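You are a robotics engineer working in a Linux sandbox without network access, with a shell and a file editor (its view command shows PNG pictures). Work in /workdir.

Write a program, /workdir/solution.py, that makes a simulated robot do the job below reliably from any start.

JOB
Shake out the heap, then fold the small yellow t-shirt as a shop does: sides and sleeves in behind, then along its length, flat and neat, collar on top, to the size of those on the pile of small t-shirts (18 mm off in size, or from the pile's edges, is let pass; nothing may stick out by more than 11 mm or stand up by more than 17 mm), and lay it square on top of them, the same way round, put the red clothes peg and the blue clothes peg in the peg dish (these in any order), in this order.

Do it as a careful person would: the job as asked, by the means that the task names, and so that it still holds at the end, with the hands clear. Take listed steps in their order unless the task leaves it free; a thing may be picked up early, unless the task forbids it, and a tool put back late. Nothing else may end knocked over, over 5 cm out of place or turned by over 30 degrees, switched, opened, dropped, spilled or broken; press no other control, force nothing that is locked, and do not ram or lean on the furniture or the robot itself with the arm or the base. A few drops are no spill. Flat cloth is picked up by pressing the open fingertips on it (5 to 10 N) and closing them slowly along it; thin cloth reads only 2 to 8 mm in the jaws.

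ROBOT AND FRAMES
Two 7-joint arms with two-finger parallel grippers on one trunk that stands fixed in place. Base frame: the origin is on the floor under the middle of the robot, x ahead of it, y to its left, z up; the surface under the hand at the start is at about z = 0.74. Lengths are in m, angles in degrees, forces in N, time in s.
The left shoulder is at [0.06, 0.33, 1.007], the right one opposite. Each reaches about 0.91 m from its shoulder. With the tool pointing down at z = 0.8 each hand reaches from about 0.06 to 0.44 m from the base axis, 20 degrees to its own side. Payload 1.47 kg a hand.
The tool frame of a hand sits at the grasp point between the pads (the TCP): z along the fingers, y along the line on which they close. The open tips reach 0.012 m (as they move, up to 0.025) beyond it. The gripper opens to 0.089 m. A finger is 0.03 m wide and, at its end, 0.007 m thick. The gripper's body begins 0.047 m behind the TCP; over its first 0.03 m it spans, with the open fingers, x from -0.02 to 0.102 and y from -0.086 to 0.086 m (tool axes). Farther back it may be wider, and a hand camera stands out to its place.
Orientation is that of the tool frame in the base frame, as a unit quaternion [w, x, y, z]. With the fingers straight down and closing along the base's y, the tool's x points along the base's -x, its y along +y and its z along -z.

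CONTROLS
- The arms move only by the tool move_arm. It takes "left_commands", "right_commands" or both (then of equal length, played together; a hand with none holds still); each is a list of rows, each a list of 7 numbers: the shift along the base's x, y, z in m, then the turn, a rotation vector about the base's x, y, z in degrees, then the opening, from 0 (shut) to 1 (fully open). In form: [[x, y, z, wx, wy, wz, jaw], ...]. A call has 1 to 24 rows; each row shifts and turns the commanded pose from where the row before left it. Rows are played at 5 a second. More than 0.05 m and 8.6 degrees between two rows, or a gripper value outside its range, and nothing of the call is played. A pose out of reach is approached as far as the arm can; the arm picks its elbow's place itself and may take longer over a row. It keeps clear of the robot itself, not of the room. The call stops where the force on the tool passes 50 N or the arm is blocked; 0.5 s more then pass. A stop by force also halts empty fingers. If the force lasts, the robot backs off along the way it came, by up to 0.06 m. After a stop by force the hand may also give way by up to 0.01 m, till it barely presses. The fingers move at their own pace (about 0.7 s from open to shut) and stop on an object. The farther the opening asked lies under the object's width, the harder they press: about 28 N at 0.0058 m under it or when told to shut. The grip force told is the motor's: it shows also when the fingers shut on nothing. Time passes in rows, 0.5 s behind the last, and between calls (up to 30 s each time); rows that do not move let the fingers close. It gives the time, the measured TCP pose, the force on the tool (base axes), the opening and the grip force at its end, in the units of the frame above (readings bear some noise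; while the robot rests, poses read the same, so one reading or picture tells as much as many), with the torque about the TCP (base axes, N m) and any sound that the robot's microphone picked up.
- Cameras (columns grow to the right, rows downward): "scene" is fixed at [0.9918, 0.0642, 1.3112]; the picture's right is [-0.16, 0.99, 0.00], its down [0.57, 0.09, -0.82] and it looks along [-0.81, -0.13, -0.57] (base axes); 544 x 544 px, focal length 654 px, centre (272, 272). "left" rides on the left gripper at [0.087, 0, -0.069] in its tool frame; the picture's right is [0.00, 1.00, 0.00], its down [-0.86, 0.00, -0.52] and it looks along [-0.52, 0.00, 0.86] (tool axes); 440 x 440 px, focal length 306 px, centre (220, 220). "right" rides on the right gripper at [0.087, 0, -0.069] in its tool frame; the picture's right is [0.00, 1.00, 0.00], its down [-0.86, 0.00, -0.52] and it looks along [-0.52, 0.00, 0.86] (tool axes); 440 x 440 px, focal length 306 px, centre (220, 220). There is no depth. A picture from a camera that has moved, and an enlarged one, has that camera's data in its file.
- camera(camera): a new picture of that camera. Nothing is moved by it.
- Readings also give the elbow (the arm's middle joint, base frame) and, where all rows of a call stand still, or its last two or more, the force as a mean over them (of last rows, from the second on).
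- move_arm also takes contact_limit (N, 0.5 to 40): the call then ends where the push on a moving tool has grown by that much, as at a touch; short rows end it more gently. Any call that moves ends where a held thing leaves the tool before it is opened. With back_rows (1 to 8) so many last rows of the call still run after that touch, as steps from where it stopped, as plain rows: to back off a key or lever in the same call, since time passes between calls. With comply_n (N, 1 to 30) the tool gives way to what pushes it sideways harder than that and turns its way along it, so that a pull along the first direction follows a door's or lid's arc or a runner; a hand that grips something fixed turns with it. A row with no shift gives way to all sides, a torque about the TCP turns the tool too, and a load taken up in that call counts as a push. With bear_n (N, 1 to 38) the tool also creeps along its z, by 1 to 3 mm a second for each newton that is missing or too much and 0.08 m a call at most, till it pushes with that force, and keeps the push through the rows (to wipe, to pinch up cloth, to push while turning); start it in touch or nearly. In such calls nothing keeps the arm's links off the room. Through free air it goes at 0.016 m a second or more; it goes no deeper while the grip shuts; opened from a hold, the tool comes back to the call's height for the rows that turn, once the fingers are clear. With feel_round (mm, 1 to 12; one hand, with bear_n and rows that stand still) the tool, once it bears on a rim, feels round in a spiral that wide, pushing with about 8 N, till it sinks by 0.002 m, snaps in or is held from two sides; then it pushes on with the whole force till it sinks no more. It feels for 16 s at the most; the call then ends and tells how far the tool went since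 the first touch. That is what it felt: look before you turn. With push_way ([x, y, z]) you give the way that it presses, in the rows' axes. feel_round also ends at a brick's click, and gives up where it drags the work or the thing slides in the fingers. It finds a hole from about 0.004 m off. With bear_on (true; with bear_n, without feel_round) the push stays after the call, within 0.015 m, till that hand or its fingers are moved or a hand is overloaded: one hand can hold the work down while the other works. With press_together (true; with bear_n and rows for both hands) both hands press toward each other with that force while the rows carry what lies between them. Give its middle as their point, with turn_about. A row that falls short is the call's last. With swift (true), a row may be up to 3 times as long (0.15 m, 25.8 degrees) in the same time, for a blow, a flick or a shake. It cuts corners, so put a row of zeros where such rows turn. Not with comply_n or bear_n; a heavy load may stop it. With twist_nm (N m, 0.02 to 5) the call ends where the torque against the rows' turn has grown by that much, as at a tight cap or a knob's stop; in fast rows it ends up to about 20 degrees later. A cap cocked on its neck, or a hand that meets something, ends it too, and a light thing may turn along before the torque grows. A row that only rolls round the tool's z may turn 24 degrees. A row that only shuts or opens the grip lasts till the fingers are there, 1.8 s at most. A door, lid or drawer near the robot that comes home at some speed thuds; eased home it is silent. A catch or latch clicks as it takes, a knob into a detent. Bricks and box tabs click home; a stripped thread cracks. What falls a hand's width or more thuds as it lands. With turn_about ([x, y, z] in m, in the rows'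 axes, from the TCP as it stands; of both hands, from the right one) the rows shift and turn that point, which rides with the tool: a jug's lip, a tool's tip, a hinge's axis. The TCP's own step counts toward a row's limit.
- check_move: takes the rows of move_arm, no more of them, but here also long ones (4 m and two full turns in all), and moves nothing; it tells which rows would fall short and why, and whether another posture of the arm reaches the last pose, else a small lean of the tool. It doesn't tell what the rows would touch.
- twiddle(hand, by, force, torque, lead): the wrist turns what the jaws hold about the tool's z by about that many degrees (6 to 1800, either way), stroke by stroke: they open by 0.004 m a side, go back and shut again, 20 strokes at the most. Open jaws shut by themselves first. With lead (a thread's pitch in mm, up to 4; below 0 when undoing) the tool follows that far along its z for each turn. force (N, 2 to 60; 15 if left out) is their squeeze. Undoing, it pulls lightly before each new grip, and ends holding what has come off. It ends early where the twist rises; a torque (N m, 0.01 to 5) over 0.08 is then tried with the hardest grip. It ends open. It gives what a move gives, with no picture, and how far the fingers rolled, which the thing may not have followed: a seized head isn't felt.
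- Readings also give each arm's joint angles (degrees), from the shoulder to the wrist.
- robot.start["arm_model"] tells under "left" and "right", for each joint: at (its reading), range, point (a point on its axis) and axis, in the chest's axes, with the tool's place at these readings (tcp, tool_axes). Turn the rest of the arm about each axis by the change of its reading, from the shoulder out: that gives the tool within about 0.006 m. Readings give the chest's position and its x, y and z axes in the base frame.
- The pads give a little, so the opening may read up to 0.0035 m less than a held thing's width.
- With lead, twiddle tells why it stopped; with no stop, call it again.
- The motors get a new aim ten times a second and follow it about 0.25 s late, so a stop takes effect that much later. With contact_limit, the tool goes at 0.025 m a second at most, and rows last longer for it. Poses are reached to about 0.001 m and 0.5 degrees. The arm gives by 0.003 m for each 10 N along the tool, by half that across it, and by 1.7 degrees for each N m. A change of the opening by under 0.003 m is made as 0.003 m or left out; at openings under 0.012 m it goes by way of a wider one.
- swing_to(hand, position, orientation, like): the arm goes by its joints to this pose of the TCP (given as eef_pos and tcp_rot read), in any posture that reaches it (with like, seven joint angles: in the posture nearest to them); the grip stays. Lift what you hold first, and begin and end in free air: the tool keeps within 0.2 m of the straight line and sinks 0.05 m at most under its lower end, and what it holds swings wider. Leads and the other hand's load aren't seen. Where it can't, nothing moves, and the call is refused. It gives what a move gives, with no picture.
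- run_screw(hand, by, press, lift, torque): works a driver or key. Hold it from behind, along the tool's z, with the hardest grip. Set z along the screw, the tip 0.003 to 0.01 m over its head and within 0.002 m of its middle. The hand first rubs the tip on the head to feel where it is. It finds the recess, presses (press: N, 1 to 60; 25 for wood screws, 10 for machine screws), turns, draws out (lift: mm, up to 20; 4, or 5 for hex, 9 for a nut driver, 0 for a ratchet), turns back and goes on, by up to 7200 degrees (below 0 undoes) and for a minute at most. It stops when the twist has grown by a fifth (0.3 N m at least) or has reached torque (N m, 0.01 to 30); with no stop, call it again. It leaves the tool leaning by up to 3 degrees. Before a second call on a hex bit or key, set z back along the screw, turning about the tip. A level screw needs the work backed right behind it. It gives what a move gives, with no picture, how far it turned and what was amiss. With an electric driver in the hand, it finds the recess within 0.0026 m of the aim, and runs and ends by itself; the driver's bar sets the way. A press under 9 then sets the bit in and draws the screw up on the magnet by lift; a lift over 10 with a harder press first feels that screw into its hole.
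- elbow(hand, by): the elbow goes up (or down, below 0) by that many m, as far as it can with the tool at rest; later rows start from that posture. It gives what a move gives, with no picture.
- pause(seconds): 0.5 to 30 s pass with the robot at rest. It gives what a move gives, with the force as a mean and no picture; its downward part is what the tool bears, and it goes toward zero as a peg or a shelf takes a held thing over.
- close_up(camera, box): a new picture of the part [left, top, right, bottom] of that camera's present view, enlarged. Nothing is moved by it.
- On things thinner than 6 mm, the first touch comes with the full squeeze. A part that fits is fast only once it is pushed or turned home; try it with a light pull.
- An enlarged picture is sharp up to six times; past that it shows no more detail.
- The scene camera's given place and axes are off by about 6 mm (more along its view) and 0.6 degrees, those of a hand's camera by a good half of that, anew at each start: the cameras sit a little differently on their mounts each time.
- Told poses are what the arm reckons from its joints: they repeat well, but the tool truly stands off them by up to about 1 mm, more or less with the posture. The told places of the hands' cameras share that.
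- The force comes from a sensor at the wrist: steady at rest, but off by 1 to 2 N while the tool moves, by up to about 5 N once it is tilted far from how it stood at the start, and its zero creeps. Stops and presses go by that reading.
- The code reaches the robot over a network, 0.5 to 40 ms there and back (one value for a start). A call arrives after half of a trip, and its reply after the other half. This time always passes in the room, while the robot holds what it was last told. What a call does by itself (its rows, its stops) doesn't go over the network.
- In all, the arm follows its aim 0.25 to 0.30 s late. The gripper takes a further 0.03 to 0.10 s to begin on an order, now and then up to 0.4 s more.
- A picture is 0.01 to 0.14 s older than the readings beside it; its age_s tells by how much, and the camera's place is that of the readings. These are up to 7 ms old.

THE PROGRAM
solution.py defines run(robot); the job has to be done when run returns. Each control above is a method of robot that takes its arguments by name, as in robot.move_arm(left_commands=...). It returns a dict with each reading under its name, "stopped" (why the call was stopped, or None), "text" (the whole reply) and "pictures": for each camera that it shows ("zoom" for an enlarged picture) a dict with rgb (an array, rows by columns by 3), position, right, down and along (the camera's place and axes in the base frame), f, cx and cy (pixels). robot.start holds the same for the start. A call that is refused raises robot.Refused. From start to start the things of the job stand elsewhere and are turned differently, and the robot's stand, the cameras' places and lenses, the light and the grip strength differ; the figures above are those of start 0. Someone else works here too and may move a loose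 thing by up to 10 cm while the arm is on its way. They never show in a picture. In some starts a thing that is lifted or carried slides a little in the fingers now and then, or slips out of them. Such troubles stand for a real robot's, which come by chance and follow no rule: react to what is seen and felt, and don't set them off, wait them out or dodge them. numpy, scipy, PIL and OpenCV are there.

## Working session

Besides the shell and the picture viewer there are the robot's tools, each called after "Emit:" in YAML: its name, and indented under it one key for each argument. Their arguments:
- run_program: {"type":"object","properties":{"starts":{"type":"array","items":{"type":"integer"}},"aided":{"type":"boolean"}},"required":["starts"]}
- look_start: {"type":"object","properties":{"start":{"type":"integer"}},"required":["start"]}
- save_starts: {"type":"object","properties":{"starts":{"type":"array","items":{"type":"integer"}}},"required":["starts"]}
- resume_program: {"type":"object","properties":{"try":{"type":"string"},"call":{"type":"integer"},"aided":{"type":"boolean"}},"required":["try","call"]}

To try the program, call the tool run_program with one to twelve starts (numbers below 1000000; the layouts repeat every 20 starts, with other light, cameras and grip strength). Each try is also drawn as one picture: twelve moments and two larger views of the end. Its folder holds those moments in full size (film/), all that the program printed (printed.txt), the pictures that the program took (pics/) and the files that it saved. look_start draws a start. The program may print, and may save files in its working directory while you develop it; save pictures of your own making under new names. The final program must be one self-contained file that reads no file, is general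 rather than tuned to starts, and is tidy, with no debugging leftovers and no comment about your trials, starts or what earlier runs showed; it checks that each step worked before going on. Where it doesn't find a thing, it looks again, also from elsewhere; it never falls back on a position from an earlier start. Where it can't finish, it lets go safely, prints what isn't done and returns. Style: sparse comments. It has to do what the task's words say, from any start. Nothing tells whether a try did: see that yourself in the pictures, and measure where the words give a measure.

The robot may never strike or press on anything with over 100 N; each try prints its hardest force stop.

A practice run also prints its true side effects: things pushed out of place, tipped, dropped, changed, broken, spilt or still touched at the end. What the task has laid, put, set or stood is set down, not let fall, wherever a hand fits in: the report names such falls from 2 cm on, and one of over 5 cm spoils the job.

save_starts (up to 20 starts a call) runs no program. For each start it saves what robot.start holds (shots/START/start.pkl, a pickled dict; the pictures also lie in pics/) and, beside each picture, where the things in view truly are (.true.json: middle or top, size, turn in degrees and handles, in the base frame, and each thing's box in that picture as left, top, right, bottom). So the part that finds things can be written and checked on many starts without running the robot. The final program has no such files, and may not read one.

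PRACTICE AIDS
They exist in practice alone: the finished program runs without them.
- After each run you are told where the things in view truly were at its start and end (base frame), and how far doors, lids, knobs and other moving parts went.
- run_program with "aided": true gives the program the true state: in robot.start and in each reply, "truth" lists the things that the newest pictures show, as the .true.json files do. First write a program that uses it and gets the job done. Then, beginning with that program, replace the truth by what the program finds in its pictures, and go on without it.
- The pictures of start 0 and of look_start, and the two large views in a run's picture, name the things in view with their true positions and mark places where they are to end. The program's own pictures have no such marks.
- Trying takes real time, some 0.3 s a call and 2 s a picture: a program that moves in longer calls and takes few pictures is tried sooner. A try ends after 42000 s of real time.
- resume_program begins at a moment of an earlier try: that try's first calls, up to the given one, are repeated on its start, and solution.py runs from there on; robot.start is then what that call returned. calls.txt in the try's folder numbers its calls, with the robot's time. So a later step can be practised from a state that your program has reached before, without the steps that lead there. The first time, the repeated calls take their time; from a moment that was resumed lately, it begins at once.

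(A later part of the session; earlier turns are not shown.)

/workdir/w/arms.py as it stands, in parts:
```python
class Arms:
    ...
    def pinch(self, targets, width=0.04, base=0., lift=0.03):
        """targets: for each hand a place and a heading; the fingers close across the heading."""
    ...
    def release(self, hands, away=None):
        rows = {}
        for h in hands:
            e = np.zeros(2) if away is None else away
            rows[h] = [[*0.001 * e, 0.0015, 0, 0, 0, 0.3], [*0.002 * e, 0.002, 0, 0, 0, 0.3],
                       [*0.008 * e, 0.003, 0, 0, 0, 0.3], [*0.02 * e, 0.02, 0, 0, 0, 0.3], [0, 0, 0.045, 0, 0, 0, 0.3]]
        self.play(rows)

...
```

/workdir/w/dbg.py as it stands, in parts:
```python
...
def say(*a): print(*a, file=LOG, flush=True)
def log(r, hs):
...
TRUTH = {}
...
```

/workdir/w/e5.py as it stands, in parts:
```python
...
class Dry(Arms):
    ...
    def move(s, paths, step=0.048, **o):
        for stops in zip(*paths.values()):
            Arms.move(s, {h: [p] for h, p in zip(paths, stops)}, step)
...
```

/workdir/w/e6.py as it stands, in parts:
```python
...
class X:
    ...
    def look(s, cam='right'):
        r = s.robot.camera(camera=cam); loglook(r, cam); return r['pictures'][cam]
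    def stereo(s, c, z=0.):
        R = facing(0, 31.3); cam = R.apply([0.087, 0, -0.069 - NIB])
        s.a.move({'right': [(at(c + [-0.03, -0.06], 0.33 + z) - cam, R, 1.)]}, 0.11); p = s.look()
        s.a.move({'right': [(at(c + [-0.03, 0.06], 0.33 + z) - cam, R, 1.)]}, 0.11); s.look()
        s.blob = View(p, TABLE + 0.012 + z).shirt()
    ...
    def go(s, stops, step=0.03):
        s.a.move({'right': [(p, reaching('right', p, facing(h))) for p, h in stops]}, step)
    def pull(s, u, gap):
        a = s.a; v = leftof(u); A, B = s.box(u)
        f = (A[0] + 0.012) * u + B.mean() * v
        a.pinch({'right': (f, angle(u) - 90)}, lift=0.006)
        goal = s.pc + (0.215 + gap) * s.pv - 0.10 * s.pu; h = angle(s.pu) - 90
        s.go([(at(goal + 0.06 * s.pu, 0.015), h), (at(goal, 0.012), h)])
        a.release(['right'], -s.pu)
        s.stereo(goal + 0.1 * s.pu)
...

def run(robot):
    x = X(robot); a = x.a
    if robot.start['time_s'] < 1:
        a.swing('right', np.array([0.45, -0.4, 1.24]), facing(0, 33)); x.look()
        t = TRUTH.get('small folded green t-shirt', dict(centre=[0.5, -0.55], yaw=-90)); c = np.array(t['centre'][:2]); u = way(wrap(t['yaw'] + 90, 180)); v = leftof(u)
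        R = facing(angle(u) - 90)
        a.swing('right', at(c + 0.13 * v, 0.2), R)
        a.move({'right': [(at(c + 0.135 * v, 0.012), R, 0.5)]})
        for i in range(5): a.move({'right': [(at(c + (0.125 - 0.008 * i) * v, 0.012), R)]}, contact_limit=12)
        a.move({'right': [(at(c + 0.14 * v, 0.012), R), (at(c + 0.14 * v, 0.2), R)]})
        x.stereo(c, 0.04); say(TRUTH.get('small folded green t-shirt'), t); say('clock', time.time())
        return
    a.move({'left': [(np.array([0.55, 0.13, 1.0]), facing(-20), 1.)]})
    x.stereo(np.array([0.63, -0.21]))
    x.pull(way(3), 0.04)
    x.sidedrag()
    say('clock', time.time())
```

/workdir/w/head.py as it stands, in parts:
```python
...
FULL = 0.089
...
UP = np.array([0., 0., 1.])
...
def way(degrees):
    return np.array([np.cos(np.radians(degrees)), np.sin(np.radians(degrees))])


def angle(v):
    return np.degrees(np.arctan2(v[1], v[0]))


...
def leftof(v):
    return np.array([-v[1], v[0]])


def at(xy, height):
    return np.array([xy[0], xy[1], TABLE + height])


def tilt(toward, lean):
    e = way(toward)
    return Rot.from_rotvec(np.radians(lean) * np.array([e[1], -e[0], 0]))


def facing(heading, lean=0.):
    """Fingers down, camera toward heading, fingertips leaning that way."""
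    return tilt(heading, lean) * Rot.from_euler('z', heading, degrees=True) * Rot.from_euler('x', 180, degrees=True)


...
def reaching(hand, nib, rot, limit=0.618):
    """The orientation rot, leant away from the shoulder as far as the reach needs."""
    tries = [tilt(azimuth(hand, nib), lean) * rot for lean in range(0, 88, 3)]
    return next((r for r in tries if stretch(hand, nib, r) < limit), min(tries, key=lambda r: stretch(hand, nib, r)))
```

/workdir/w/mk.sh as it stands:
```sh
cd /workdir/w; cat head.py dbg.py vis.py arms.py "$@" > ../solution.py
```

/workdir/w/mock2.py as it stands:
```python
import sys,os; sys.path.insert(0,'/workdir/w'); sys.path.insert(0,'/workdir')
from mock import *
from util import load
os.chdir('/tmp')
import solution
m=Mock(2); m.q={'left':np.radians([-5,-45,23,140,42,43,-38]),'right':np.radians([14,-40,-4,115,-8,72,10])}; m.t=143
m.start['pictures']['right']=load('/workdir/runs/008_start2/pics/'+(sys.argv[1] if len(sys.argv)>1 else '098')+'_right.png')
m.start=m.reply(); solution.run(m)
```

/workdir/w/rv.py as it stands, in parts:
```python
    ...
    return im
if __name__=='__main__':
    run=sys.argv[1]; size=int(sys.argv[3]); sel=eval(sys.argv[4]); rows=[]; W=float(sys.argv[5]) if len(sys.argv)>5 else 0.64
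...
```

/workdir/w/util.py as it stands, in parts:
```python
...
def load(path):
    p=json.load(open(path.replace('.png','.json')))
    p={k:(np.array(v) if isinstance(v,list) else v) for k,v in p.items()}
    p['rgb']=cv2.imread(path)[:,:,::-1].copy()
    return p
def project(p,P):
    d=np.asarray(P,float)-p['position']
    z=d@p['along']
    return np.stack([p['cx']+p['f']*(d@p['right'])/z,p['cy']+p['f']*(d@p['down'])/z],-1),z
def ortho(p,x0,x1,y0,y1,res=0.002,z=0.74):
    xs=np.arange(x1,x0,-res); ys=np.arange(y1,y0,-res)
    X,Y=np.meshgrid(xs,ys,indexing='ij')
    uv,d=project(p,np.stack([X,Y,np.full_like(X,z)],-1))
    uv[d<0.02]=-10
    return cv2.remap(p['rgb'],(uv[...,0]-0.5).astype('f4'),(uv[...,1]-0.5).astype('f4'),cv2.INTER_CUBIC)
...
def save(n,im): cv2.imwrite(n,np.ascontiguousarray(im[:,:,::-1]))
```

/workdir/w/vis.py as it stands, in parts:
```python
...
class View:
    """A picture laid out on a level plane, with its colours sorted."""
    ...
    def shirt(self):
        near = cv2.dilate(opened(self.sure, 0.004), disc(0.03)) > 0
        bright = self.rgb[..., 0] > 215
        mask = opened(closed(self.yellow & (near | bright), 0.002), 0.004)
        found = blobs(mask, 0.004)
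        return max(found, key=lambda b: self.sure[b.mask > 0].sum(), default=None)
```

View /workdir/w/a.png

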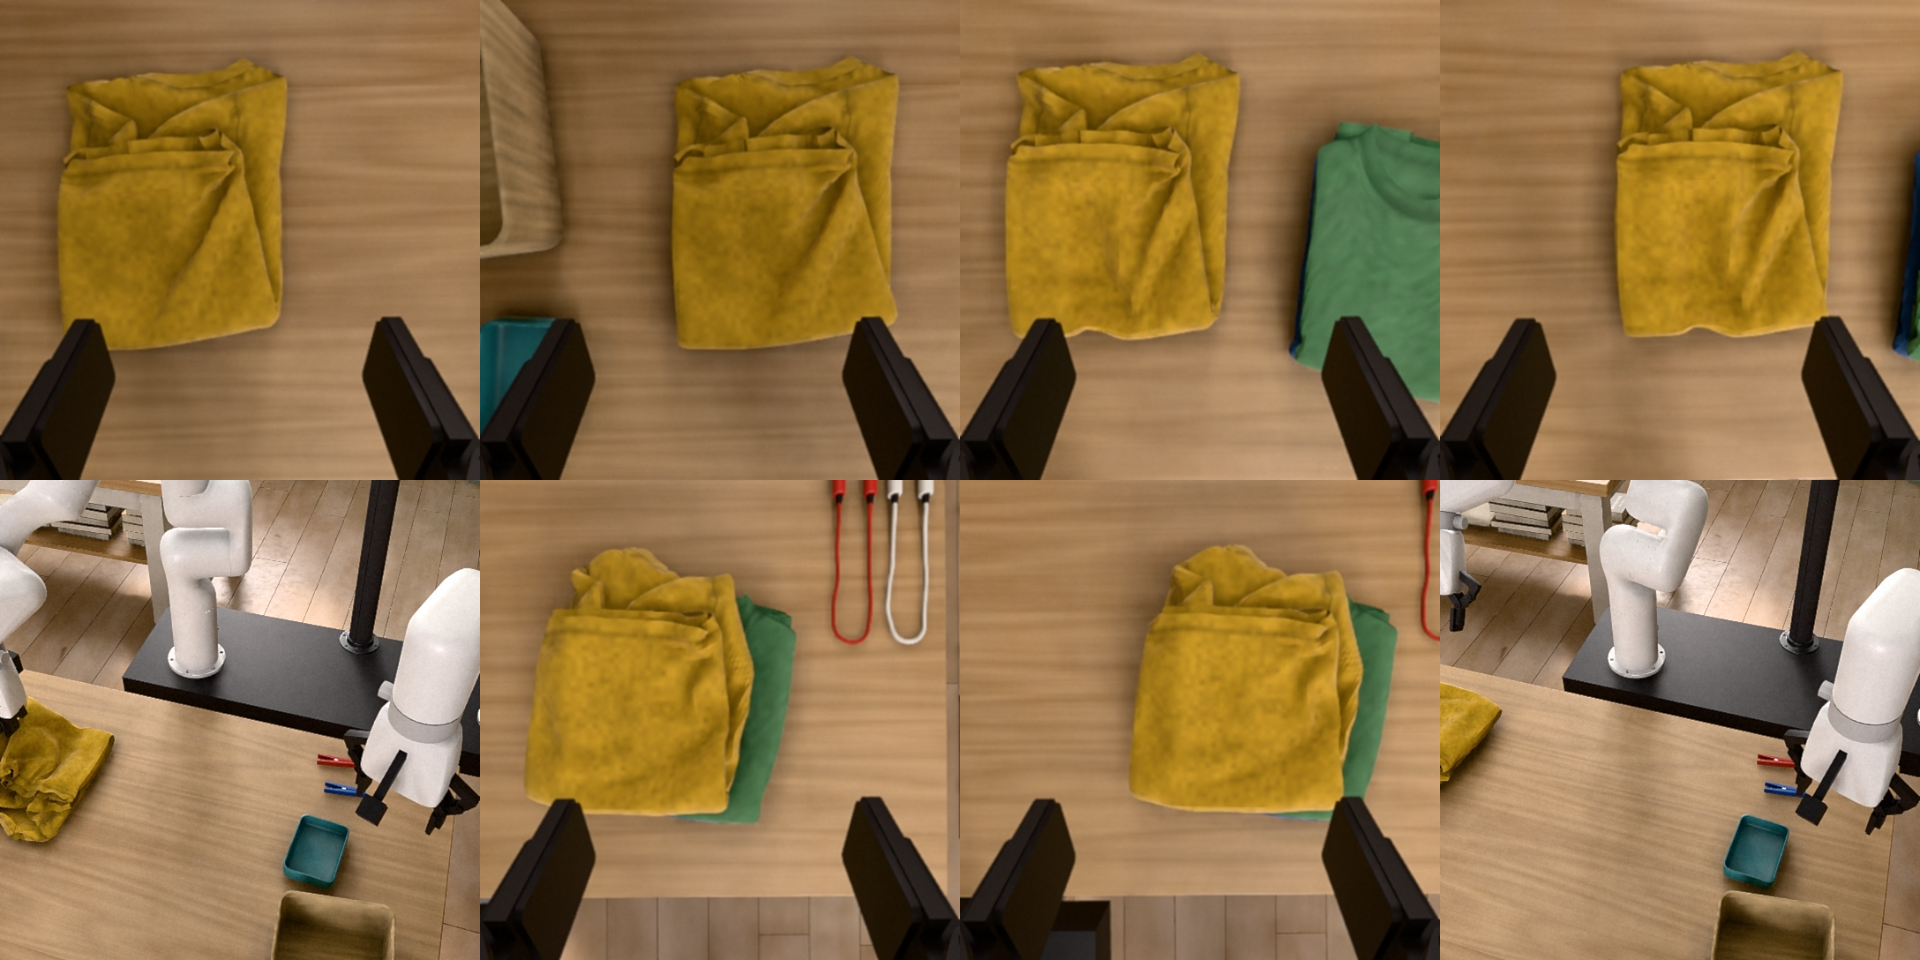

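```bash
cd /workdir; cat > w/st.py <<'E'
import sys; sys.path.insert(0,'/workdir/w')
from util import *
def heights(p,q,c,z0,z1,W=0.36,res=0.001):
    box=(c[0]-W/2,c[0]+W/2,c[1]-W/2,c[1]+W/2)
    def prep(p):
        g=np.log(p['rgb'][...,:2].astype('f4').mean(2)+8)
        r=dict(p); r['rgb']=cv2.GaussianBlur(g,(0,0),0.8)-cv2.GaussianBlur(g,(0,0),5); return r
    a,b=prep(p),prep(q); zs=np.arange(z0,z1,0.001); S=[]
    G=lambda x:cv2.GaussianBlur(x,(0,0),4)
    for z in zs:
        A,B=ortho(a,*box,res,z),ortho(b,*box,res,z)
        S.append(G(G(A*B)/np.sqrt(G(A*A)*G(B*B)+1e-10)))
    S=np.array(S); H=cv2.medianBlur(zs[S.argmax(0)].astype('f4'),5)
    return H,S.max(0),box
def show(p,q,c,base,size=480,W=0.36):
    H,Q,box=heights(p,q,c,0.73,base+0.07,W)
    im=ortho(p,*box,0.001,base+0.02)[:H.shape[0],:H.shape[1]]
    hm=cv2.applyColorMap(np.clip((H-base)/0.05*255,0,255).astype('u1'),cv2.COLORMAP_TURBO)[...,::-1].copy(); hm[Q<0.35]//=3
    m=cv2.erode(((im[...,2]<0.35*im[...,1])&(im[...,0]>im[...,1])).astype('u1'),np.ones((13,13)))>0
    m&=Q>0.4
    pc=np.round((np.percentile(H[m],[5,25,50,75,95,99.5])-base)*1000).astype(int) if m.any() else []
    hm=cv2.resize(hm,(size,size)); cv2.putText(hm,str(pc),(5,18),0,0.55,(255,255,255),1)
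    return np.vstack([cv2.resize(im,(size,size)),hm])
def pairs(d):
    ps=[load(f) for f in sorted(glob.glob(d+'/pics/*right.png'))]
    return [(p,q) for p,q in zip(ps,ps[1:]) if abs(np.linalg.norm(p['position']-q['position'])-0.12)<0.01 and p['along'][2]<-0.99 and q['along'][2]<-0.99]
if __name__=='__main__':
    out=[]
    for d in sys.argv[1:]:
        for p,q in pairs('/workdir/runs/'+d):
            c=(p['position']+q['position'])/2
            out.append(show(p,q,c[:2]+[0.03,0],0.781 if c[2]>1.09 else 0.74))
    save('/workdir/w/a.png',np.hstack(out))
E
time python3 w/st.py 009_start2 010_start0
```

```text
real	0m5.110s
user	0m4.167s
sys	0m1.719s
```

View /workdir/w/a.png

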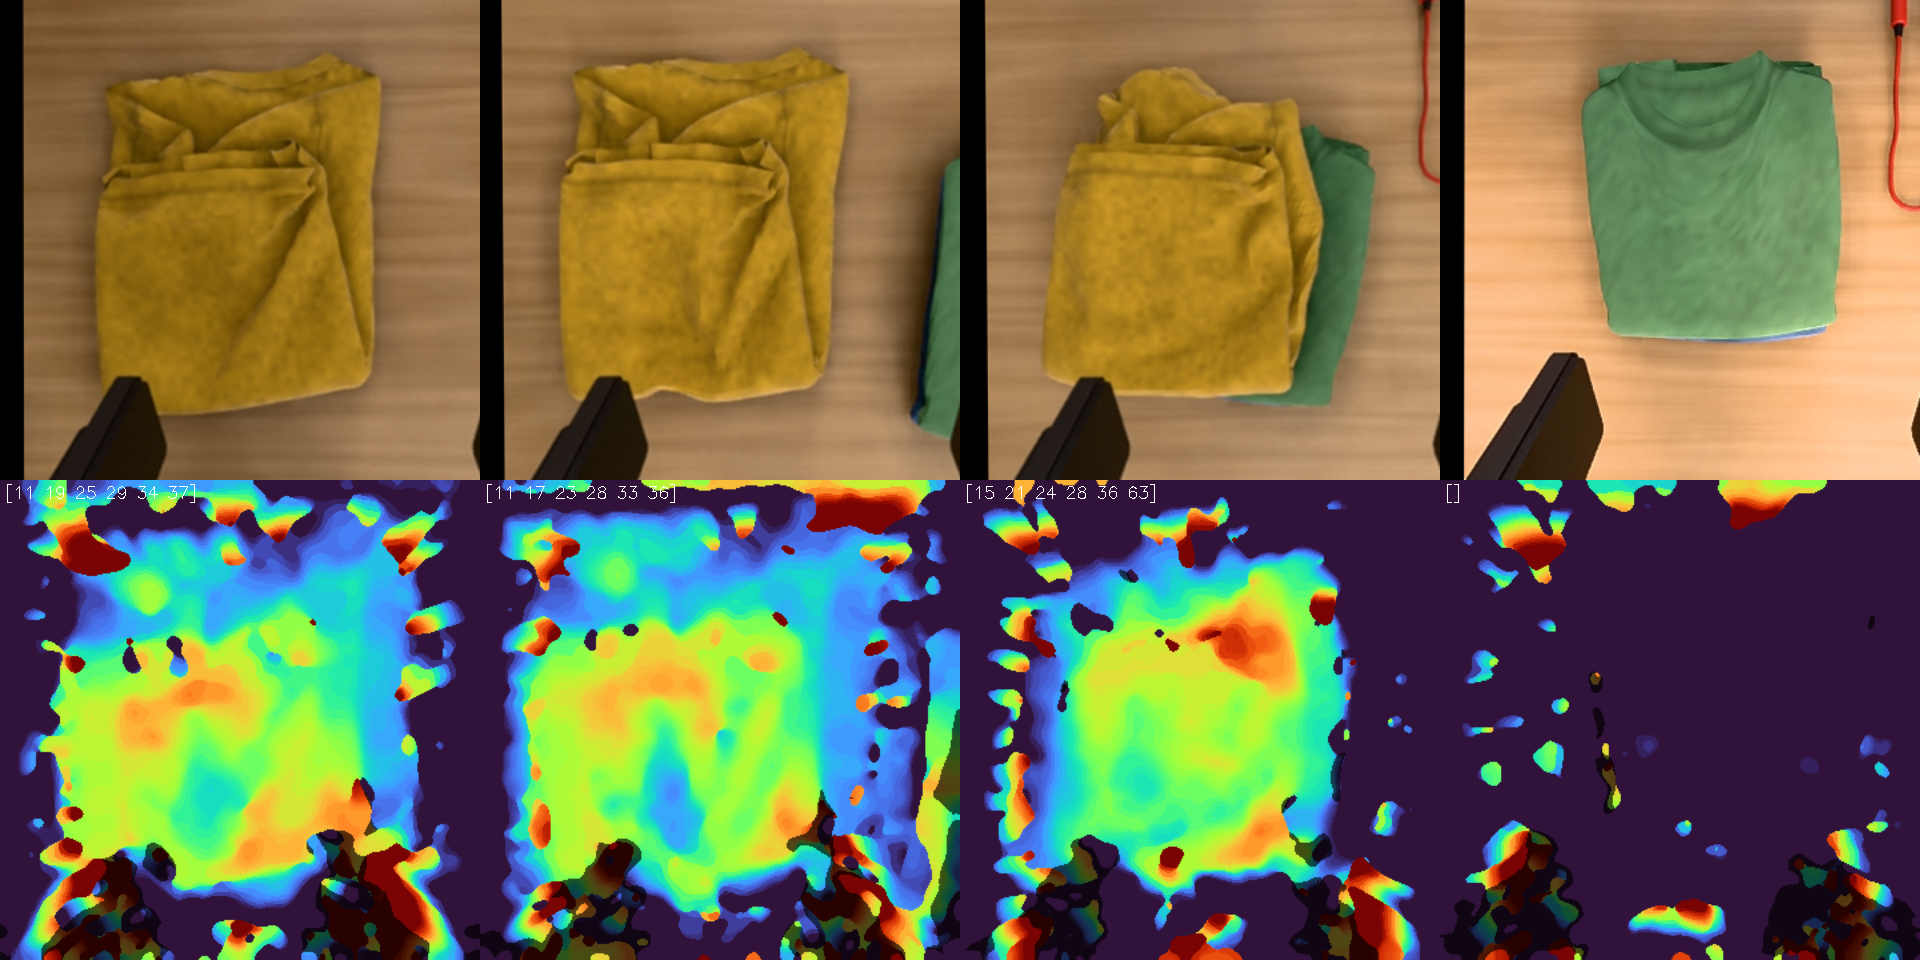

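```bash
cd /workdir; python3 - <<'E'
s=open('w/e6.py').read()
s=s[:s.index('def run(')]
s+='''    def flip(s, u):
        a = s.a; v = leftof(u); A, B = s.box(u)
        f = (A.mean() + 0.005) * u + (B[1] - 0.012) * v; h = angle(u)
        a.pinch({'right': (f, h)}, lift=0.015)
        s.go([(at(f - 0.03 * v, 0.08), h), (at(f - 0.11 * v, 0.17), h), (at(f - 0.19 * v, 0.23), h), (at(f - 0.2 * v, 0.28), h)], 0.04); s.look('scene'); s.look('left')
        u, v = s.pu, s.pv; h = angle(u)
        P = lambda y, z: (at(s.pc + 0.005 * u + y * v, 0.041 + z), h)
        s.go([P(0.125, 0.24)], 0.045)
        s.go([P(0.115, 0.205), P(0.07, 0.165), P(-0.02, 0.09), P(-0.08, 0.022)], 0.035)
        a.release(['right'], -v)
        s.stereo(s.pc - 0.02 * u, 0.04)

def run(robot):
    x = X(robot); a = x.a
    a.move({'left': [(np.array([0.58, 0.13, 0.98]), facing(-85, 35), 1.)]})
    x.blob = View(robot.start['pictures']['right'], 0.76).shirt()
    x.flip(way(3))
    say(TRUTH.get('small folded green t-shirt'))
'''
s=s.replace("c + [-0.03, -0.06]","c + [-0.03, -0.06]")
open('w/e7.py','w').write(s)
E
sh w/mk.sh e7.py; python3 w/mock2.py;  grep -v truth /tmp/log.txt | cut -c1-200
```

```text
#1 look start
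clock 1798498876.2085366
#2 [144.9s/0] run l:[0.579 0.144 1.   ] F[0. 0. 0.] w0.089 J[  2   8   6 108  39  61 -96] 
box [0.489 0.744] [-0.344 -0.133] [0.255] [0.212]
#3 [146.6s/0] flip.pinch r:[ 0.628 -0.112  0.836] F[0. 0. 0.] w0.04 J[19 34  3 91 -2 54 19] 
#4 [147.7s/0] flip.pinch r:[ 0.628 -0.112  0.766] F[0. 0. 0.] w0.04 J[19 41  2 93 -2 46 19] 
#5 [150.2s/0] flip.pinch r:[ 0.628 -0.112  0.779] F[0. 0. 0.] w0.004 J[19 40  2 93 -2 48 19] 
#6 [152.9s/0] flip.go r:[ 0.638 -0.312  1.044] F[0. 0. 0.] w0.004 J[ 3 21 -2 78  1 82 -2] 
#7 look scene
#8 look left
#9 [154.8s/0] flip.go r:[ 0.448 -0.517  1.045] F[0. 0. 0.] w0.004 J[-10 -10 -14 114  -3  75 -14] 
#10 [157.5s/0] flip.go r:[ 0.412 -0.719  0.827] F[0. 0. 0.] w0.004 J[-26  22 -24 114  12  46 -46] 
#11 [159.0s/0] flip.release r:[ 0.406 -0.749  0.898] F[0. 0. 0.] w0.0267 J[-27  19 -26 106  10  57 -47] 
#12 [159.9s/0] flip.stereo r:[ 0.333 -0.695  1.006] F[0. 0. 0.] w0.089 J[-32 -16 -30 132  26  49 -77] 
#13 look right
#14 [160.8s/0] flip.stereo r:[ 0.333 -0.576  1.006] F[0. 0. 0.] w0.089 J[-35 -38 -16 152  19  46 -61] 
#15 look right
{'name': 'small folded green t-shirt', 'centre': [0.421, -0.639, 0.771], 'size': [0.215, 0.244, 0.021], 'yaw': -100.0, 'tilt': 0, 'foot_top_z': [0.761, 0.781], 'box': [0, 26, 40, 199]}
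```

Emit:
resume_program:
  try: "008_start2"
  call: 78
  aided: true

```text
start 2: the program ran to its end; ended at 165 s after 14 calls; force stops 0; side effects: none; picture: runs/011_start2/film.png
truly, at the start (base frame, m): small yellow t-shirt middle [0.437, -0.296, 0.776], its own corners (two of the hem, then the upper outer ends) [[0.354, -0.287, 0.742], [0.445, -0.27, 0.742], [0.455, -0.398, 0.741], [0.38, -0.223, 0.741]], the middle of its top edge [0.533, -0.36, 0.742], 17% lying open; red clothes peg middle [0.264, 0.023, 0.745], turned -83.0 degrees; peg dish top [0.474, 0.031, 0.744], turned -93.0 degrees; blue clothes peg middle [0.327, 0.051, 0.745], turned -86.0 degrees; peg dish middle [0.474, 0.031, 0.754], turned -93.0 degrees; small folded green t-shirt middle [0.421, -0.639, 0.771], turned -100.0 degrees; small folded blue t-shirt middle [0.418, -0.654, 0.75], turned -102.0 degrees; small linen hamper middle [0.7, 0.077, 0.785], turned -84.0 degrees
truly, at the end (base frame, m): small yellow t-shirt middle [0.433, -0.535, 0.776], its own corners (two of the hem, then the upper outer ends) [[0.509, -0.524, 0.757], [0.463, -0.698, 0.793], [0.479, -0.415, 0.762], [0.42, -0.455, 0.751]], the middle of its top edge [0.494, -0.394, 0.746], 30% lying open; red clothes peg middle [0.264, 0.023, 0.745], turned -83.0 degrees; peg dish top [0.474, 0.031, 0.744], turned -93.0 degrees; blue clothes peg middle [0.327, 0.051, 0.745], turned -86.0 degrees; small linen hamper middle [0.695, 0.096, 0.785], turned -83.0 degrees; small folded green t-shirt middle [0.419, -0.643, 0.771], turned -101.0 degrees; small folded blue t-shirt middle [0.417, -0.654, 0.75], turned -103.0 degrees; peg dish middle [0.474, 0.031, 0.754], turned -93.0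 degrees; red patch lead middle [0.556, -0.85, 0.743]
```

```bash
cd /workdir; cat > w/last.py <<'E'
import sys; sys.path.insert(0,'/workdir/w')
from st import *
d=sorted(glob.glob('/workdir/runs/*'))[-1] if len(sys.argv)<2 else '/workdir/runs/'+sys.argv[1]
for l in open(d+'/log.txt'):
    if 'stops so far' in l: continue
    if 'truth {' in l:
        t=eval(l.split('truth ')[1]); k=(t['top_z'],t['corners'],t['neck'])
        if k!=globals().get('old'): print('   T',*k)
        old=k
    elif ' look ' not in l: print(l.rstrip().split(' J[')[0][:200] if ' l:' not in l or ' r:' not in l else l.rstrip()[:240])
out=[]
for p,q in pairs(d):
    c=(p['position']+q['position'])/2
    out.append(show(p,q,c[:2]+[0.04,0],0.781 if 1.13>c[2]>1.09 else 0.74,400,0.36 if c[2]<1.13 else 0.6))
o=[cv2.resize(load(f)['rgb'],(400,400)) for f in sorted(glob.glob(d+'/pics/*.png'))[1:] if 'right' not in f][:4]
o+=[np.zeros((400,400,3),'u1')]*(len(o)%2)
out+=[np.vstack(o[i:i+2]) for i in range(0,len(o),2)]
save('/workdir/w/a.png',np.hstack(out))
E
python3 w/last.py
```

```text
   T 0.781 [[0.765, -0.315, 0.748], [0.757, -0.116, 0.755], [0.508, -0.111, 0.759], [0.532, -0.309, 0.754]] [0.77, -0.222, 0.742]
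clock 1798498898.8202677
#2 [145.8s/7] run l:[0.579 0.144 0.999] F[ 0.4  0.  -0.3] w0.0888
box [0.488 0.744] [-0.344 -0.133] [0.256] [0.212]
#3 [147.6s/11] flip.pinch r:[ 0.628 -0.111  0.839] F[0.8 0.6 2.2] w0.0403
#4 [148.7s/31] flip.pinch r:[ 0.63  -0.113  0.772] F[-2.2 -2.6 13.7] w0.0416
#5 [152.1s/134] flip.pinch r:[ 0.626 -0.113  0.78 ] F[0.6 0.2 0.9] w0.0036
#6 [155.0s/210] flip.go r:[ 0.638 -0.311  1.043] F[0.1 0.  0. ] w0.0036
   T 1.041 [[0.779, -0.3, 0.746], [0.671, -0.128, 0.756], [0.593, -0.327, 0.943], [0.617, -0.416, 0.827]] [0.739, -0.218, 0.742]
   T 1.041 [[0.779, -0.3, 0.746], [0.671, -0.128, 0.756], [0.593, -0.327, 0.943], [0.617, -0.415, 0.827]] [0.739, -0.218, 0.742]
#9 [157.8s/271] flip.go r:[ 0.449 -0.516  1.046] F[ 0.2 -0.1 -0.5] w0.0036
#10 [161.3s/362] flip.go r:[ 0.412 -0.72   0.828] F[0.2 0.8 0.1] w0.0036
#11 [162.9s/393] flip.release r:[ 0.405 -0.75   0.898] F[ 0.   0.3 -0.3] w0.0265
#12 [163.8s/401] flip.stereo r:[ 0.334 -0.695  1.005] F[ 0.5  0.  -0.6] w0.0888
   T 0.832 [[0.571, -0.447, 0.747], [0.386, -0.362, 0.757], [0.385, -0.716, 0.802], [0.454, -0.753, 0.786]] [0.494, -0.394, 0.746]
#14 [165.0s/405] flip.stereo r:[ 0.332 -0.577  1.007] F[ 0.3  0.3 -0.3] w0.0888
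{'name': 'small folded green t-shirt', 'centre': [0.419, -0.643, 0.771], 'size': [0.215, 0.244, 0.021], 'yaw': -101.0, 'tilt': 0, 'foot_top_z': [0.761, 0.781]}
```

View /workdir/w/a.png

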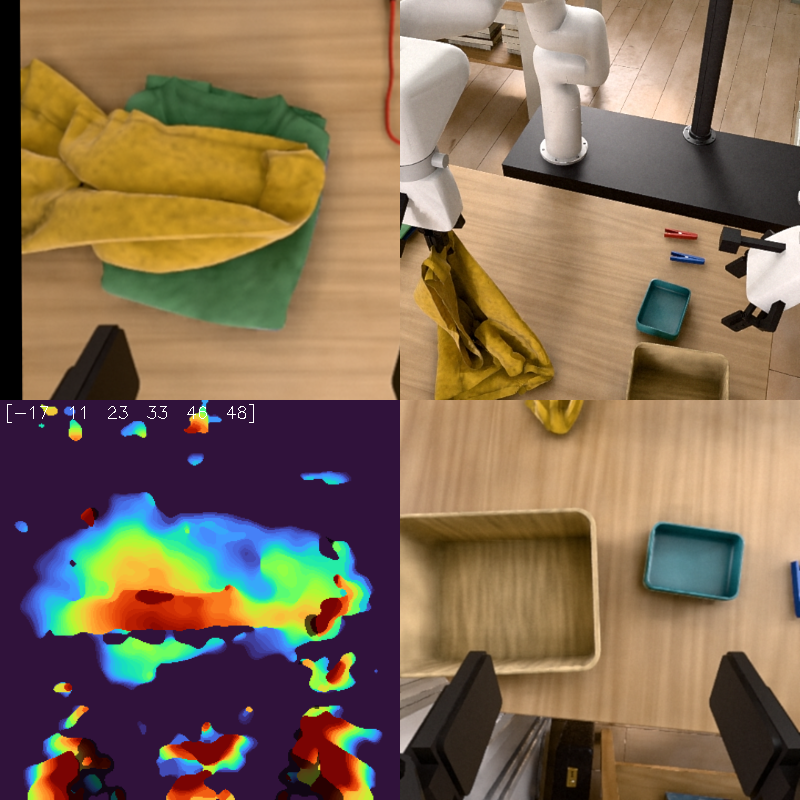

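```bash
cd /workdir; python3 - <<'E'
import sys; sys.path.insert(0,'w')
from rv import *
import json
np.set_printoptions(precision=3,suppress=True)
for s in range(20):
    T={}
    for f in glob.glob(f'shots/{s}/pics/*.true.json'):
        for t in json.load(open(f))['things']:
            if 'centre' in t: T[t['name']]=t
    h=np.array(T['small yellow t-shirt']['centre'][:2]); out=f'{s:2d} heap {h}'
    g=T.get('small folded green t-shirt')
    if g: pc=np.array(g['centre'][:2]); src='T'; yaw=g['yaw']+90
    else:
        pc=None
        for d in glob.glob(f'runs/00[568]_start{s}'):
            for l in open(d+'/log.txt'):
                if l.startswith('pile {'):
                    t=eval(l[5:l.index('}')+1]); pc=np.array(t['centre'][:2]); yaw=t['yaw']+90; src='L'
    if pc is not None: out+=f' pile {pc} rel {pc-h} yaw {yaw:.0f} far-reach {np.linalg.norm(pc+[0.14,0]-[0.06,-0.33]):.2f}'
    for n in ('peg dish','small linen hamper'):
        if n in T: out+=f" | {n[-6:]} {np.array(T[n]['centre'][:2])-h} {T[n]['yaw']+90:.0f}"
    print(out)
E
```

```text
 0 heap [ 0.487 -0.196] pile [ 0.536 -0.534] rel [ 0.049 -0.338] yaw 4 far-reach 0.65 | g dish [0.019 0.339] 7 | hamper [0.27  0.372] 28
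 1 heap [ 0.543 -0.314] pile [ 0.543 -0.671] rel [ 0.    -0.357] yaw -7 far-reach 0.71 | g dish [-0.009  0.394] 265
 2 heap [ 0.437 -0.296] pile [ 0.421 -0.639] rel [-0.016 -0.343] yaw -10 far-reach 0.59 | g dish [0.037 0.327] -3 | hamper [0.263 0.373] 6
 3 heap [ 0.593 -0.314] | g dish [0.032 0.328] 25
 4 heap [ 0.593 -0.264] pile [ 0.606 -0.613] rel [ 0.013 -0.349] yaw 11 far-reach 0.74 | g dish [0.026 0.377] 9
 5 heap [ 0.643 -0.314] pile [ 0.607 -0.649] rel [-0.036 -0.335] yaw 3 far-reach 0.76
 6 heap [ 0.643 -0.314] | g dish [-0.007  0.374] -17
 7 heap [ 0.487 -0.296] | g dish [0.039 0.365] -81 | hamper [0.239 0.413] -13
 8 heap [ 0.493 -0.264] | g dish [-0.001  0.314] 13 | hamper [0.236 0.409] -10
 9 heap [ 0.637 -0.296] pile [ 0.609 -0.644] rel [-0.028 -0.348] yaw 13 far-reach 0.76 | g dish [0.006 0.297] 85
10 heap [ 0.543 -0.214] pile [ 0.513 -0.555] rel [-0.03  -0.341] yaw 15 far-reach 0.63 | g dish [-0.009  0.331] -13
11 heap [ 0.643 -0.314] | g dish [-0.015  0.347] -37
12 heap [ 0.637 -0.246] pile [ 0.678 -0.606] rel [ 0.041 -0.36 ] yaw 20 far-reach 0.81 | g dish [-0.005  0.299] 19
13 heap [ 0.443 -0.314] | g dish [0.002 0.358] -15 | hamper [0.253 0.379] 13
14 heap [ 0.493 -0.214] pile [ 0.473 -0.537] rel [-0.02  -0.323] yaw -11 far-reach 0.59 | g dish [-0.032  0.421] 181 | hamper [0.252 0.402] -27
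15 heap [ 0.593 -0.314] | g dish [-0.018  0.407] -63 | hamper [0.173 0.402] 1
16 heap [ 0.637 -0.296] | g dish [-0.006  0.332] 26
17 heap [ 0.437 -0.196] | g dish [0.049 0.336] -25 | hamper [0.264 0.345] 19
18 heap [ 0.537 -0.296] | g dish [0.    0.338] -1
19 heap [ 0.487 -0.246] pile [ 0.459 -0.632] rel [-0.028 -0.386] yaw 13 far-reach 0.62 | g dish [0.014 0.297] 15
```

```bash
cd /workdir; python3 - <<'E'
s=open('w/e7.py').read()
s=s[:s.index('    def pull(')]
s+='''    def pose(s, p, u, roll):
        R = tilt(angle(u), roll) * facing(angle(u) - 90)
        return p, reaching('right', p, R)
    def scoop(s, e, u, roll=35, w=0.05, deep=0.022):
        a = s.a; r = np.radians(roll); R = tilt(angle(u), roll) * facing(angle(u) - 90)
        Z = lambda w: (w / 2 + 0.007) * np.sin(r) + 0.001
        N = lambda w, d=deep: at(e + d * u, Z(w))
        a.move({'right': [(N(w, 0.012) + 0.08 * UP, R, w / FULL)]}, 0.1)
        a.move({'right': [(N(w, 0.012) + 0.02 * UP, R), (N(w, 0.012) + 0.004 * UP, R), (N(w, 0.012), R)]})
        a.move({'right': [(N(w), R)] + [(N(k), R, k / FULL) for k in np.linspace(w, 0.01, 5)[1:]] + [(N(0.01), R, 0.)] * 3})
    def over(s, u):
        a = s.a; v = leftof(u); A, B = s.box(u)
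        e = np.array([0.503, -0.214])
        s.scoop(e, u); s.look('scene')
        pu = s.pu; P = lambda x, z, roll: s.pose(at(s.pc + x * pu, z), pu, roll)
        a.move({'right': [s.pose(at(e + 0.022 * u, 0.02), u, 35), s.pose(at([0.585, -0.4], 0.02), u, 35), P(0.165, 0.02, 35)]}, 0.04)
        s.look('left')
        a.move({'right': [P(0.175, 0.08, 30), P(0.15, 0.13, 25), P(0.07, 0.15, 20), P(-0.05, 0.15, 20)]}, 0.035); s.look('left')
        a.move({'right': [P(-0.08, 0.115, 25), P(-0.1, 0.075, 35), P(-0.102, 0.055, 35)]}, 0.025)
        a.move({'right': [(*P(-0.104, 0.058, 35), 0.2), (*P(-0.108, 0.06, 35), 0.45), P(-0.14, 0.075, 35), P(-0.14, 0.16, 30)]})
        s.stereo(s.pc - 0.02 * pu, 0.04)
    def hang(s, u):
        a = s.a; v = leftof(u)
        e = np.array([0.503, -0.214])
        s.scoop(e, u)
        Q = lambda x, z, roll: s.pose(at(e + x * u, z), u, roll)
        a.move({'right': [Q(0.03, 0.06, 35), Q(0.08, 0.16, 20), Q(0.16, 0.25, 5), Q(0.19, 0.33, 0)]}, 0.04); s.look('scene')
        pu = s.pu; far = s.pc + 0.135 * pu
        def P(x, z, roll): p = at(s.pc + x * pu, z); return p, reaching('right', p, tilt(angle(pu), roll) * facing(angle(pu) + 90))
        a.move({'right': [(at((e + 0.19 * u + far) / 2, 0.33), facing(0)), P(0.135, 0.32, 0)]}, 0.04); s.look('left')
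        a.move({'right': [P(0.13, 0.285, 0), P(0.10, 0.255, 5), P(0.03, 0.215, 15), P(-0.05, 0.15, 25), P(-0.095, 0.085, 35), P(-0.102, 0.055, 35)]}, 0.03)
        a.move({'right': [(*P(-0.104, 0.058, 35), 0.2), (*P(-0.108, 0.06, 35), 0.45), P(-0.14, 0.075, 35), P(-0.14, 0.16, 30)]})
        s.stereo(s.pc - 0.02 * pu, 0.04)

def run(robot):
    x = X(robot); a = x.a
    a.move({'left': [(np.array([0.56, 0.08, 0.95]), facing(-85, 75), 1.)]})
    x.blob = View(robot.start['pictures']['right'], 0.76).shirt()
    x.over(way(3))
    say(TRUTH.get('small folded green t-shirt'))
'''
open('w/e8.py','w').write(s)
E
sh w/mk.sh e8.py; python3 w/mock2.py;  grep -v truth /tmp/log.txt | cut -c1-200 | grep -c ">" ; grep ">" /tmp/log.txt
```

```text
5
     > right short row 12 0.054; 
     > right short row 0 0.043; right short row 1 0.083; right short row 2 0.121; right short row 3 0.131; right short row 4 0.143; right short row 5 0.118; right short row 6 0.094; right short row 7 0.071; right short row 8 0.033; 
     > right short row 2 0.006; right short row 3 0.041; right short row 4 0.050; 
     > right short row 0 0.051; right short row 1 0.053; right short row 2 0.077; right short row 3 0.030; 
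     > right short row 1 0.006; right short row 2 0.026; right short row 3 0.061; right short row 4 0.094; right short row 5 0.126; 
```

Emit:
resume_program:
  try: "008_start2"
  call: 78
  aided: true

```text
start 2: the program ran to its end; ended at 168 s after 15 calls; force stops 0; side effects: small pile was pushed out of place; picture: runs/012_start2/film.png
truly, at the start (base frame, m): small yellow t-shirt middle [0.437, -0.296, 0.776], its own corners (two of the hem, then the upper outer ends) [[0.354, -0.287, 0.742], [0.445, -0.27, 0.742], [0.455, -0.398, 0.741], [0.38, -0.223, 0.741]], the middle of its top edge [0.533, -0.36, 0.742], 17% lying open; red clothes peg middle [0.264, 0.023, 0.745], turned -83.0 degrees; peg dish top [0.474, 0.031, 0.744], turned -93.0 degrees; blue clothes peg middle [0.327, 0.051, 0.745], turned -86.0 degrees; peg dish middle [0.474, 0.031, 0.754], turned -93.0 degrees; small folded green t-shirt middle [0.421, -0.639, 0.771], turned -100.0 degrees; small folded blue t-shirt middle [0.418, -0.654, 0.75], turned -102.0 degrees; small linen hamper middle [0.7, 0.077, 0.785], turned -84.0 degrees
truly, at the end (base frame, m): small yellow t-shirt middle [0.428, -0.62, 0.785], its own corners (two of the hem, then the upper outer ends) [[0.482, -0.617, 0.788], [0.483, -0.569, 0.78], [0.495, -0.534, 0.757], [0.47, -0.604, 0.778]], the middle of its top edge [0.562, -0.644, 0.744], 28% lying open; red clothes peg middle [0.264, 0.023, 0.745], turned -83.0 degrees; peg dish top [0.474, 0.031, 0.744], turned -93.0 degrees; blue clothes peg middle [0.327, 0.051, 0.745], turned -86.0 degrees; small linen hamper middle [0.695, 0.096, 0.785], turned -83.0 degrees; peg dish middle [0.474, 0.031, 0.754], turned -93.0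 degrees; small folded green t-shirt middle [0.372, -0.683, 0.771], turned -128.0 degrees; small folded blue t-shirt middle [0.416, -0.657, 0.75], turned -105.0 degrees; red patch lead middle [0.556, -0.85, 0.743]
```

```bash
cd /workdir; python3 w/last.py; cp w/a.png w/b.png; sed -i 's/x.over(way(3))/x.hang(way(3))/' w/e8.py; sh w/mk.sh e8.py; python3 w/mock2.py; grep ">" /tmp/log.txt
```

```text
   T 0.781 [[0.765, -0.315, 0.748], [0.757, -0.116, 0.755], [0.508, -0.111, 0.759], [0.532, -0.309, 0.754]] [0.77, -0.222, 0.742]
clock 1798499496.6808474
#2 [145.8s/6] run l:[0.558 0.103 0.956] F[ 1.1  0.2 -0.3] w0.0888
box [0.488 0.744] [-0.344 -0.133] [0.256] [0.212]
#3 [148.0s/11] over.scoop r:[ 0.502 -0.215  0.86 ] F[-0.3  0.   0.1] w0.0504
#4 [150.2s/37] over.scoop r:[ 0.5   -0.214  0.779] F[0.2 0.1 0.4] w0.0504
#5 [157.5s/207] over.scoop r:[ 0.512 -0.214  0.768] F[-0.7  0.1  2.6] w0.008
   T 0.781 [[0.765, -0.315, 0.748], [0.757, -0.116, 0.755], [0.506, -0.113, 0.757], [0.529, -0.306, 0.754]] [0.77, -0.222, 0.743]
#7 [160.9s/308] over r:[ 0.569 -0.641  0.779] F[0.7 0.9 1.6] w0.0071
     > right hand out of reach, approached as far as the arm can: row 13 (row 13: joint 1, 7 at its end (1 is at the shoulder); short by 0.025 m and 1.0 degrees)
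   T 0.791 [[0.82, -0.605, 0.747], [0.71, -0.439, 0.755], [0.52, -0.575, 0.768], [0.606, -0.721, 0.773]] [0.776, -0.523, 0.743]
#9 [161.7s/332] over r:[ 0.569 -0.642  0.783] F[0.2 0.3 0. ] w0.0076
     > right hand out of reach, approached as far as the arm can: row 1 (row 1: joint 1, 7 at its end (1 is at the shoulder); short by 0.031 m and 2.0 degrees)
   T 0.79 [[0.82, -0.605, 0.747], [0.71, -0.439, 0.755], [0.519, -0.575, 0.768], [0.607, -0.722, 0.775]] [0.776, -0.523, 0.743]
#11 [164.9s/418] over r:[ 0.32  -0.619  0.853] F[ 0.3  0.2 -0.2] w0.0071
     > right hand out of reach, approached as far as the arm can: row 13 (row 13: joint 1 at its end (1 is at the shoulder); short by 0.021 m and 4.0 degrees)
#12 [165.6s/438] over r:[ 0.319 -0.619  0.852] F[ 0.4  0.2 -0.1] w0.0172
     > right hand out of reach, approached as far as the arm can: row 1 (row 1: joint 1 at its end (1 is at the shoulder); short by 0.038 m and 4.0 degrees)
#13 [166.4s/456] over.stereo r:[ 0.322 -0.622  0.863] F[ 0.2 -0.1  0.1] w0.0483
     > right hand out of reach, approached as far as the arm can: row 1 (row 1: joint 1 at its end (1 is at the shoulder); short by 0.017 m and 9.0 degrees)
   T 0.831 [[0.556, -0.532, 0.753], [0.314, -0.535, 0.79], [0.312, -0.708, 0.803], [0.555, -0.734, 0.751]] [0.562, -0.644, 0.744]
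#15 [168.2s/472] over.stereo r:[ 0.333 -0.576  1.006] F[0.3 0.3 0.6] w0.0884
{'name': 'small folded green t-shirt', 'centre': [0.372, -0.683, 0.771], 'size': [0.215, 0.244, 0.021], 'yaw': -128.0, 'tilt': 0, 'foot_top_z': [0.761, 0.781]}
     > right short row 20 0.015; 
     > right short row 11 0.008; right short row 12 0.025; 
```

Emit:
resume_program:
  try: "008_start2"
  call: 78
  aided: true

```text
start 2: the program ran to its end; ended at 175 s after 14 calls; force stops 0; side effects: none; picture: runs/013_start2/film.png
truly, at the start (base frame, m): small yellow t-shirt middle [0.437, -0.296, 0.776], its own corners (two of the hem, then the upper outer ends) [[0.354, -0.287, 0.742], [0.445, -0.27, 0.742], [0.455, -0.398, 0.741], [0.38, -0.223, 0.741]], the middle of its top edge [0.533, -0.36, 0.742], 17% lying open; red clothes peg middle [0.264, 0.023, 0.745], turned -83.0 degrees; peg dish top [0.474, 0.031, 0.744], turned -93.0 degrees; blue clothes peg middle [0.327, 0.051, 0.745], turned -86.0 degrees; peg dish middle [0.474, 0.031, 0.754], turned -93.0 degrees; small folded green t-shirt middle [0.421, -0.639, 0.771], turned -100.0 degrees; small folded blue t-shirt middle [0.418, -0.654, 0.75], turned -102.0 degrees; small linen hamper middle [0.7, 0.077, 0.785], turned -84.0 degrees
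truly, at the end (base frame, m): small yellow t-shirt middle [0.434, -0.643, 0.8], its own corners (two of the hem, then the upper outer ends) [[0.455, -0.651, 0.789], [0.471, -0.745, 0.783], [0.567, -0.679, 0.764], [0.47, -0.679, 0.792]], the middle of its top edge [0.549, -0.687, 0.772], 27% lying open; red clothes peg middle [0.264, 0.023, 0.745], turned -83.0 degrees; peg dish top [0.474, 0.031, 0.744], turned -93.0 degrees; blue clothes peg middle [0.327, 0.051, 0.745], turned -86.0 degrees; small linen hamper middle [0.695, 0.096, 0.785], turned -83.0 degrees; peg dish middle [0.474, 0.031, 0.754], turned -93.0 degrees; small folded green t-shirt middle [0.419, -0.643, 0.771], turned -101.0 degrees; small folded blue t-shirt middle [0.417, -0.654, 0.75], turned -103.0 degrees; red patch lead middle [0.556, -0.85, 0.743]
```

```bash
cd /workdir; python3 w/last.py; python3 -c "
import cv2,numpy as np; cv2.imwrite('w/a.png',np.hstack([cv2.imread('w/b.png'),cv2.imread('w/a.png')]))"
```

```text
   T 0.781 [[0.765, -0.315, 0.748], [0.757, -0.116, 0.755], [0.508, -0.111, 0.759], [0.532, -0.309, 0.754]] [0.77, -0.222, 0.742]
clock 1798500060.6025462
#2 [145.6s/5] run l:[0.559 0.103 0.958] F[ 1.2 -0.4  1.3] w0.0888
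#3 [148.6s/12] hang.scoop r:[ 0.5   -0.214  0.859] F[ 0.2  0.1 -0.1] w0.0504
#4 [150.0s/22] hang.scoop r:[ 0.502 -0.214  0.779] F[-0.1  0.   0.3] w0.0504
#5 [157.4s/188] hang.scoop r:[ 0.511 -0.213  0.768] F[0.4 0.  2.6] w0.008
#6 [160.3s/250] hang r:[ 0.69  -0.205  1.092] F[ 0.4 -0.4 -0.8] w0.0071
   T 1.091 [[0.743, -0.262, 0.925], [0.746, -0.143, 0.813], [0.636, -0.152, 0.963], [0.675, -0.297, 0.957]] [0.688, -0.207, 0.804]
#8 [165.3s/397] hang r:[ 0.556 -0.659  1.086] F[ 0.2  0.1 -0.6] w0.0071
     > right hand out of reach, approached as far as the arm can: row 21 (row 21: joint 1 at its end (1 is at the shoulder); short by 0.003 m and 1.0 degrees)
   T 1.083 [[0.602, -0.571, 0.824], [0.532, -0.582, 1.04], [0.512, -0.722, 0.896], [0.607, -0.722, 0.95]] [0.59, -0.664, 0.799]
#10 [169.5s/507] hang r:[ 0.307 -0.619  0.815] F[0.1 0.2 2.9] w0.0076
#11 [171.9s/542] hang r:[ 0.272 -0.612  0.92 ] F[-0.1 -0.1  0.3] w0.0399
#12 [173.6s/546] hang.stereo r:[ 0.333 -0.697  1.006] F[0.1 0.  0. ] w0.0888
   T 0.843 [[0.574, -0.59, 0.756], [0.33, -0.537, 0.792], [0.309, -0.659, 0.807], [0.549, -0.738, 0.787]] [0.549, -0.687, 0.772]
#14 [174.7s/550] hang.stereo r:[ 0.332 -0.575  1.006] F[ 0.  -0.3  0.2] w0.0888
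{'name': 'small folded green t-shirt', 'centre': [0.419, -0.643, 0.771], 'size': [0.215, 0.244, 0.021], 'yaw': -101.0, 'tilt': 0, 'foot_top_z': [0.761, 0.781]}
```

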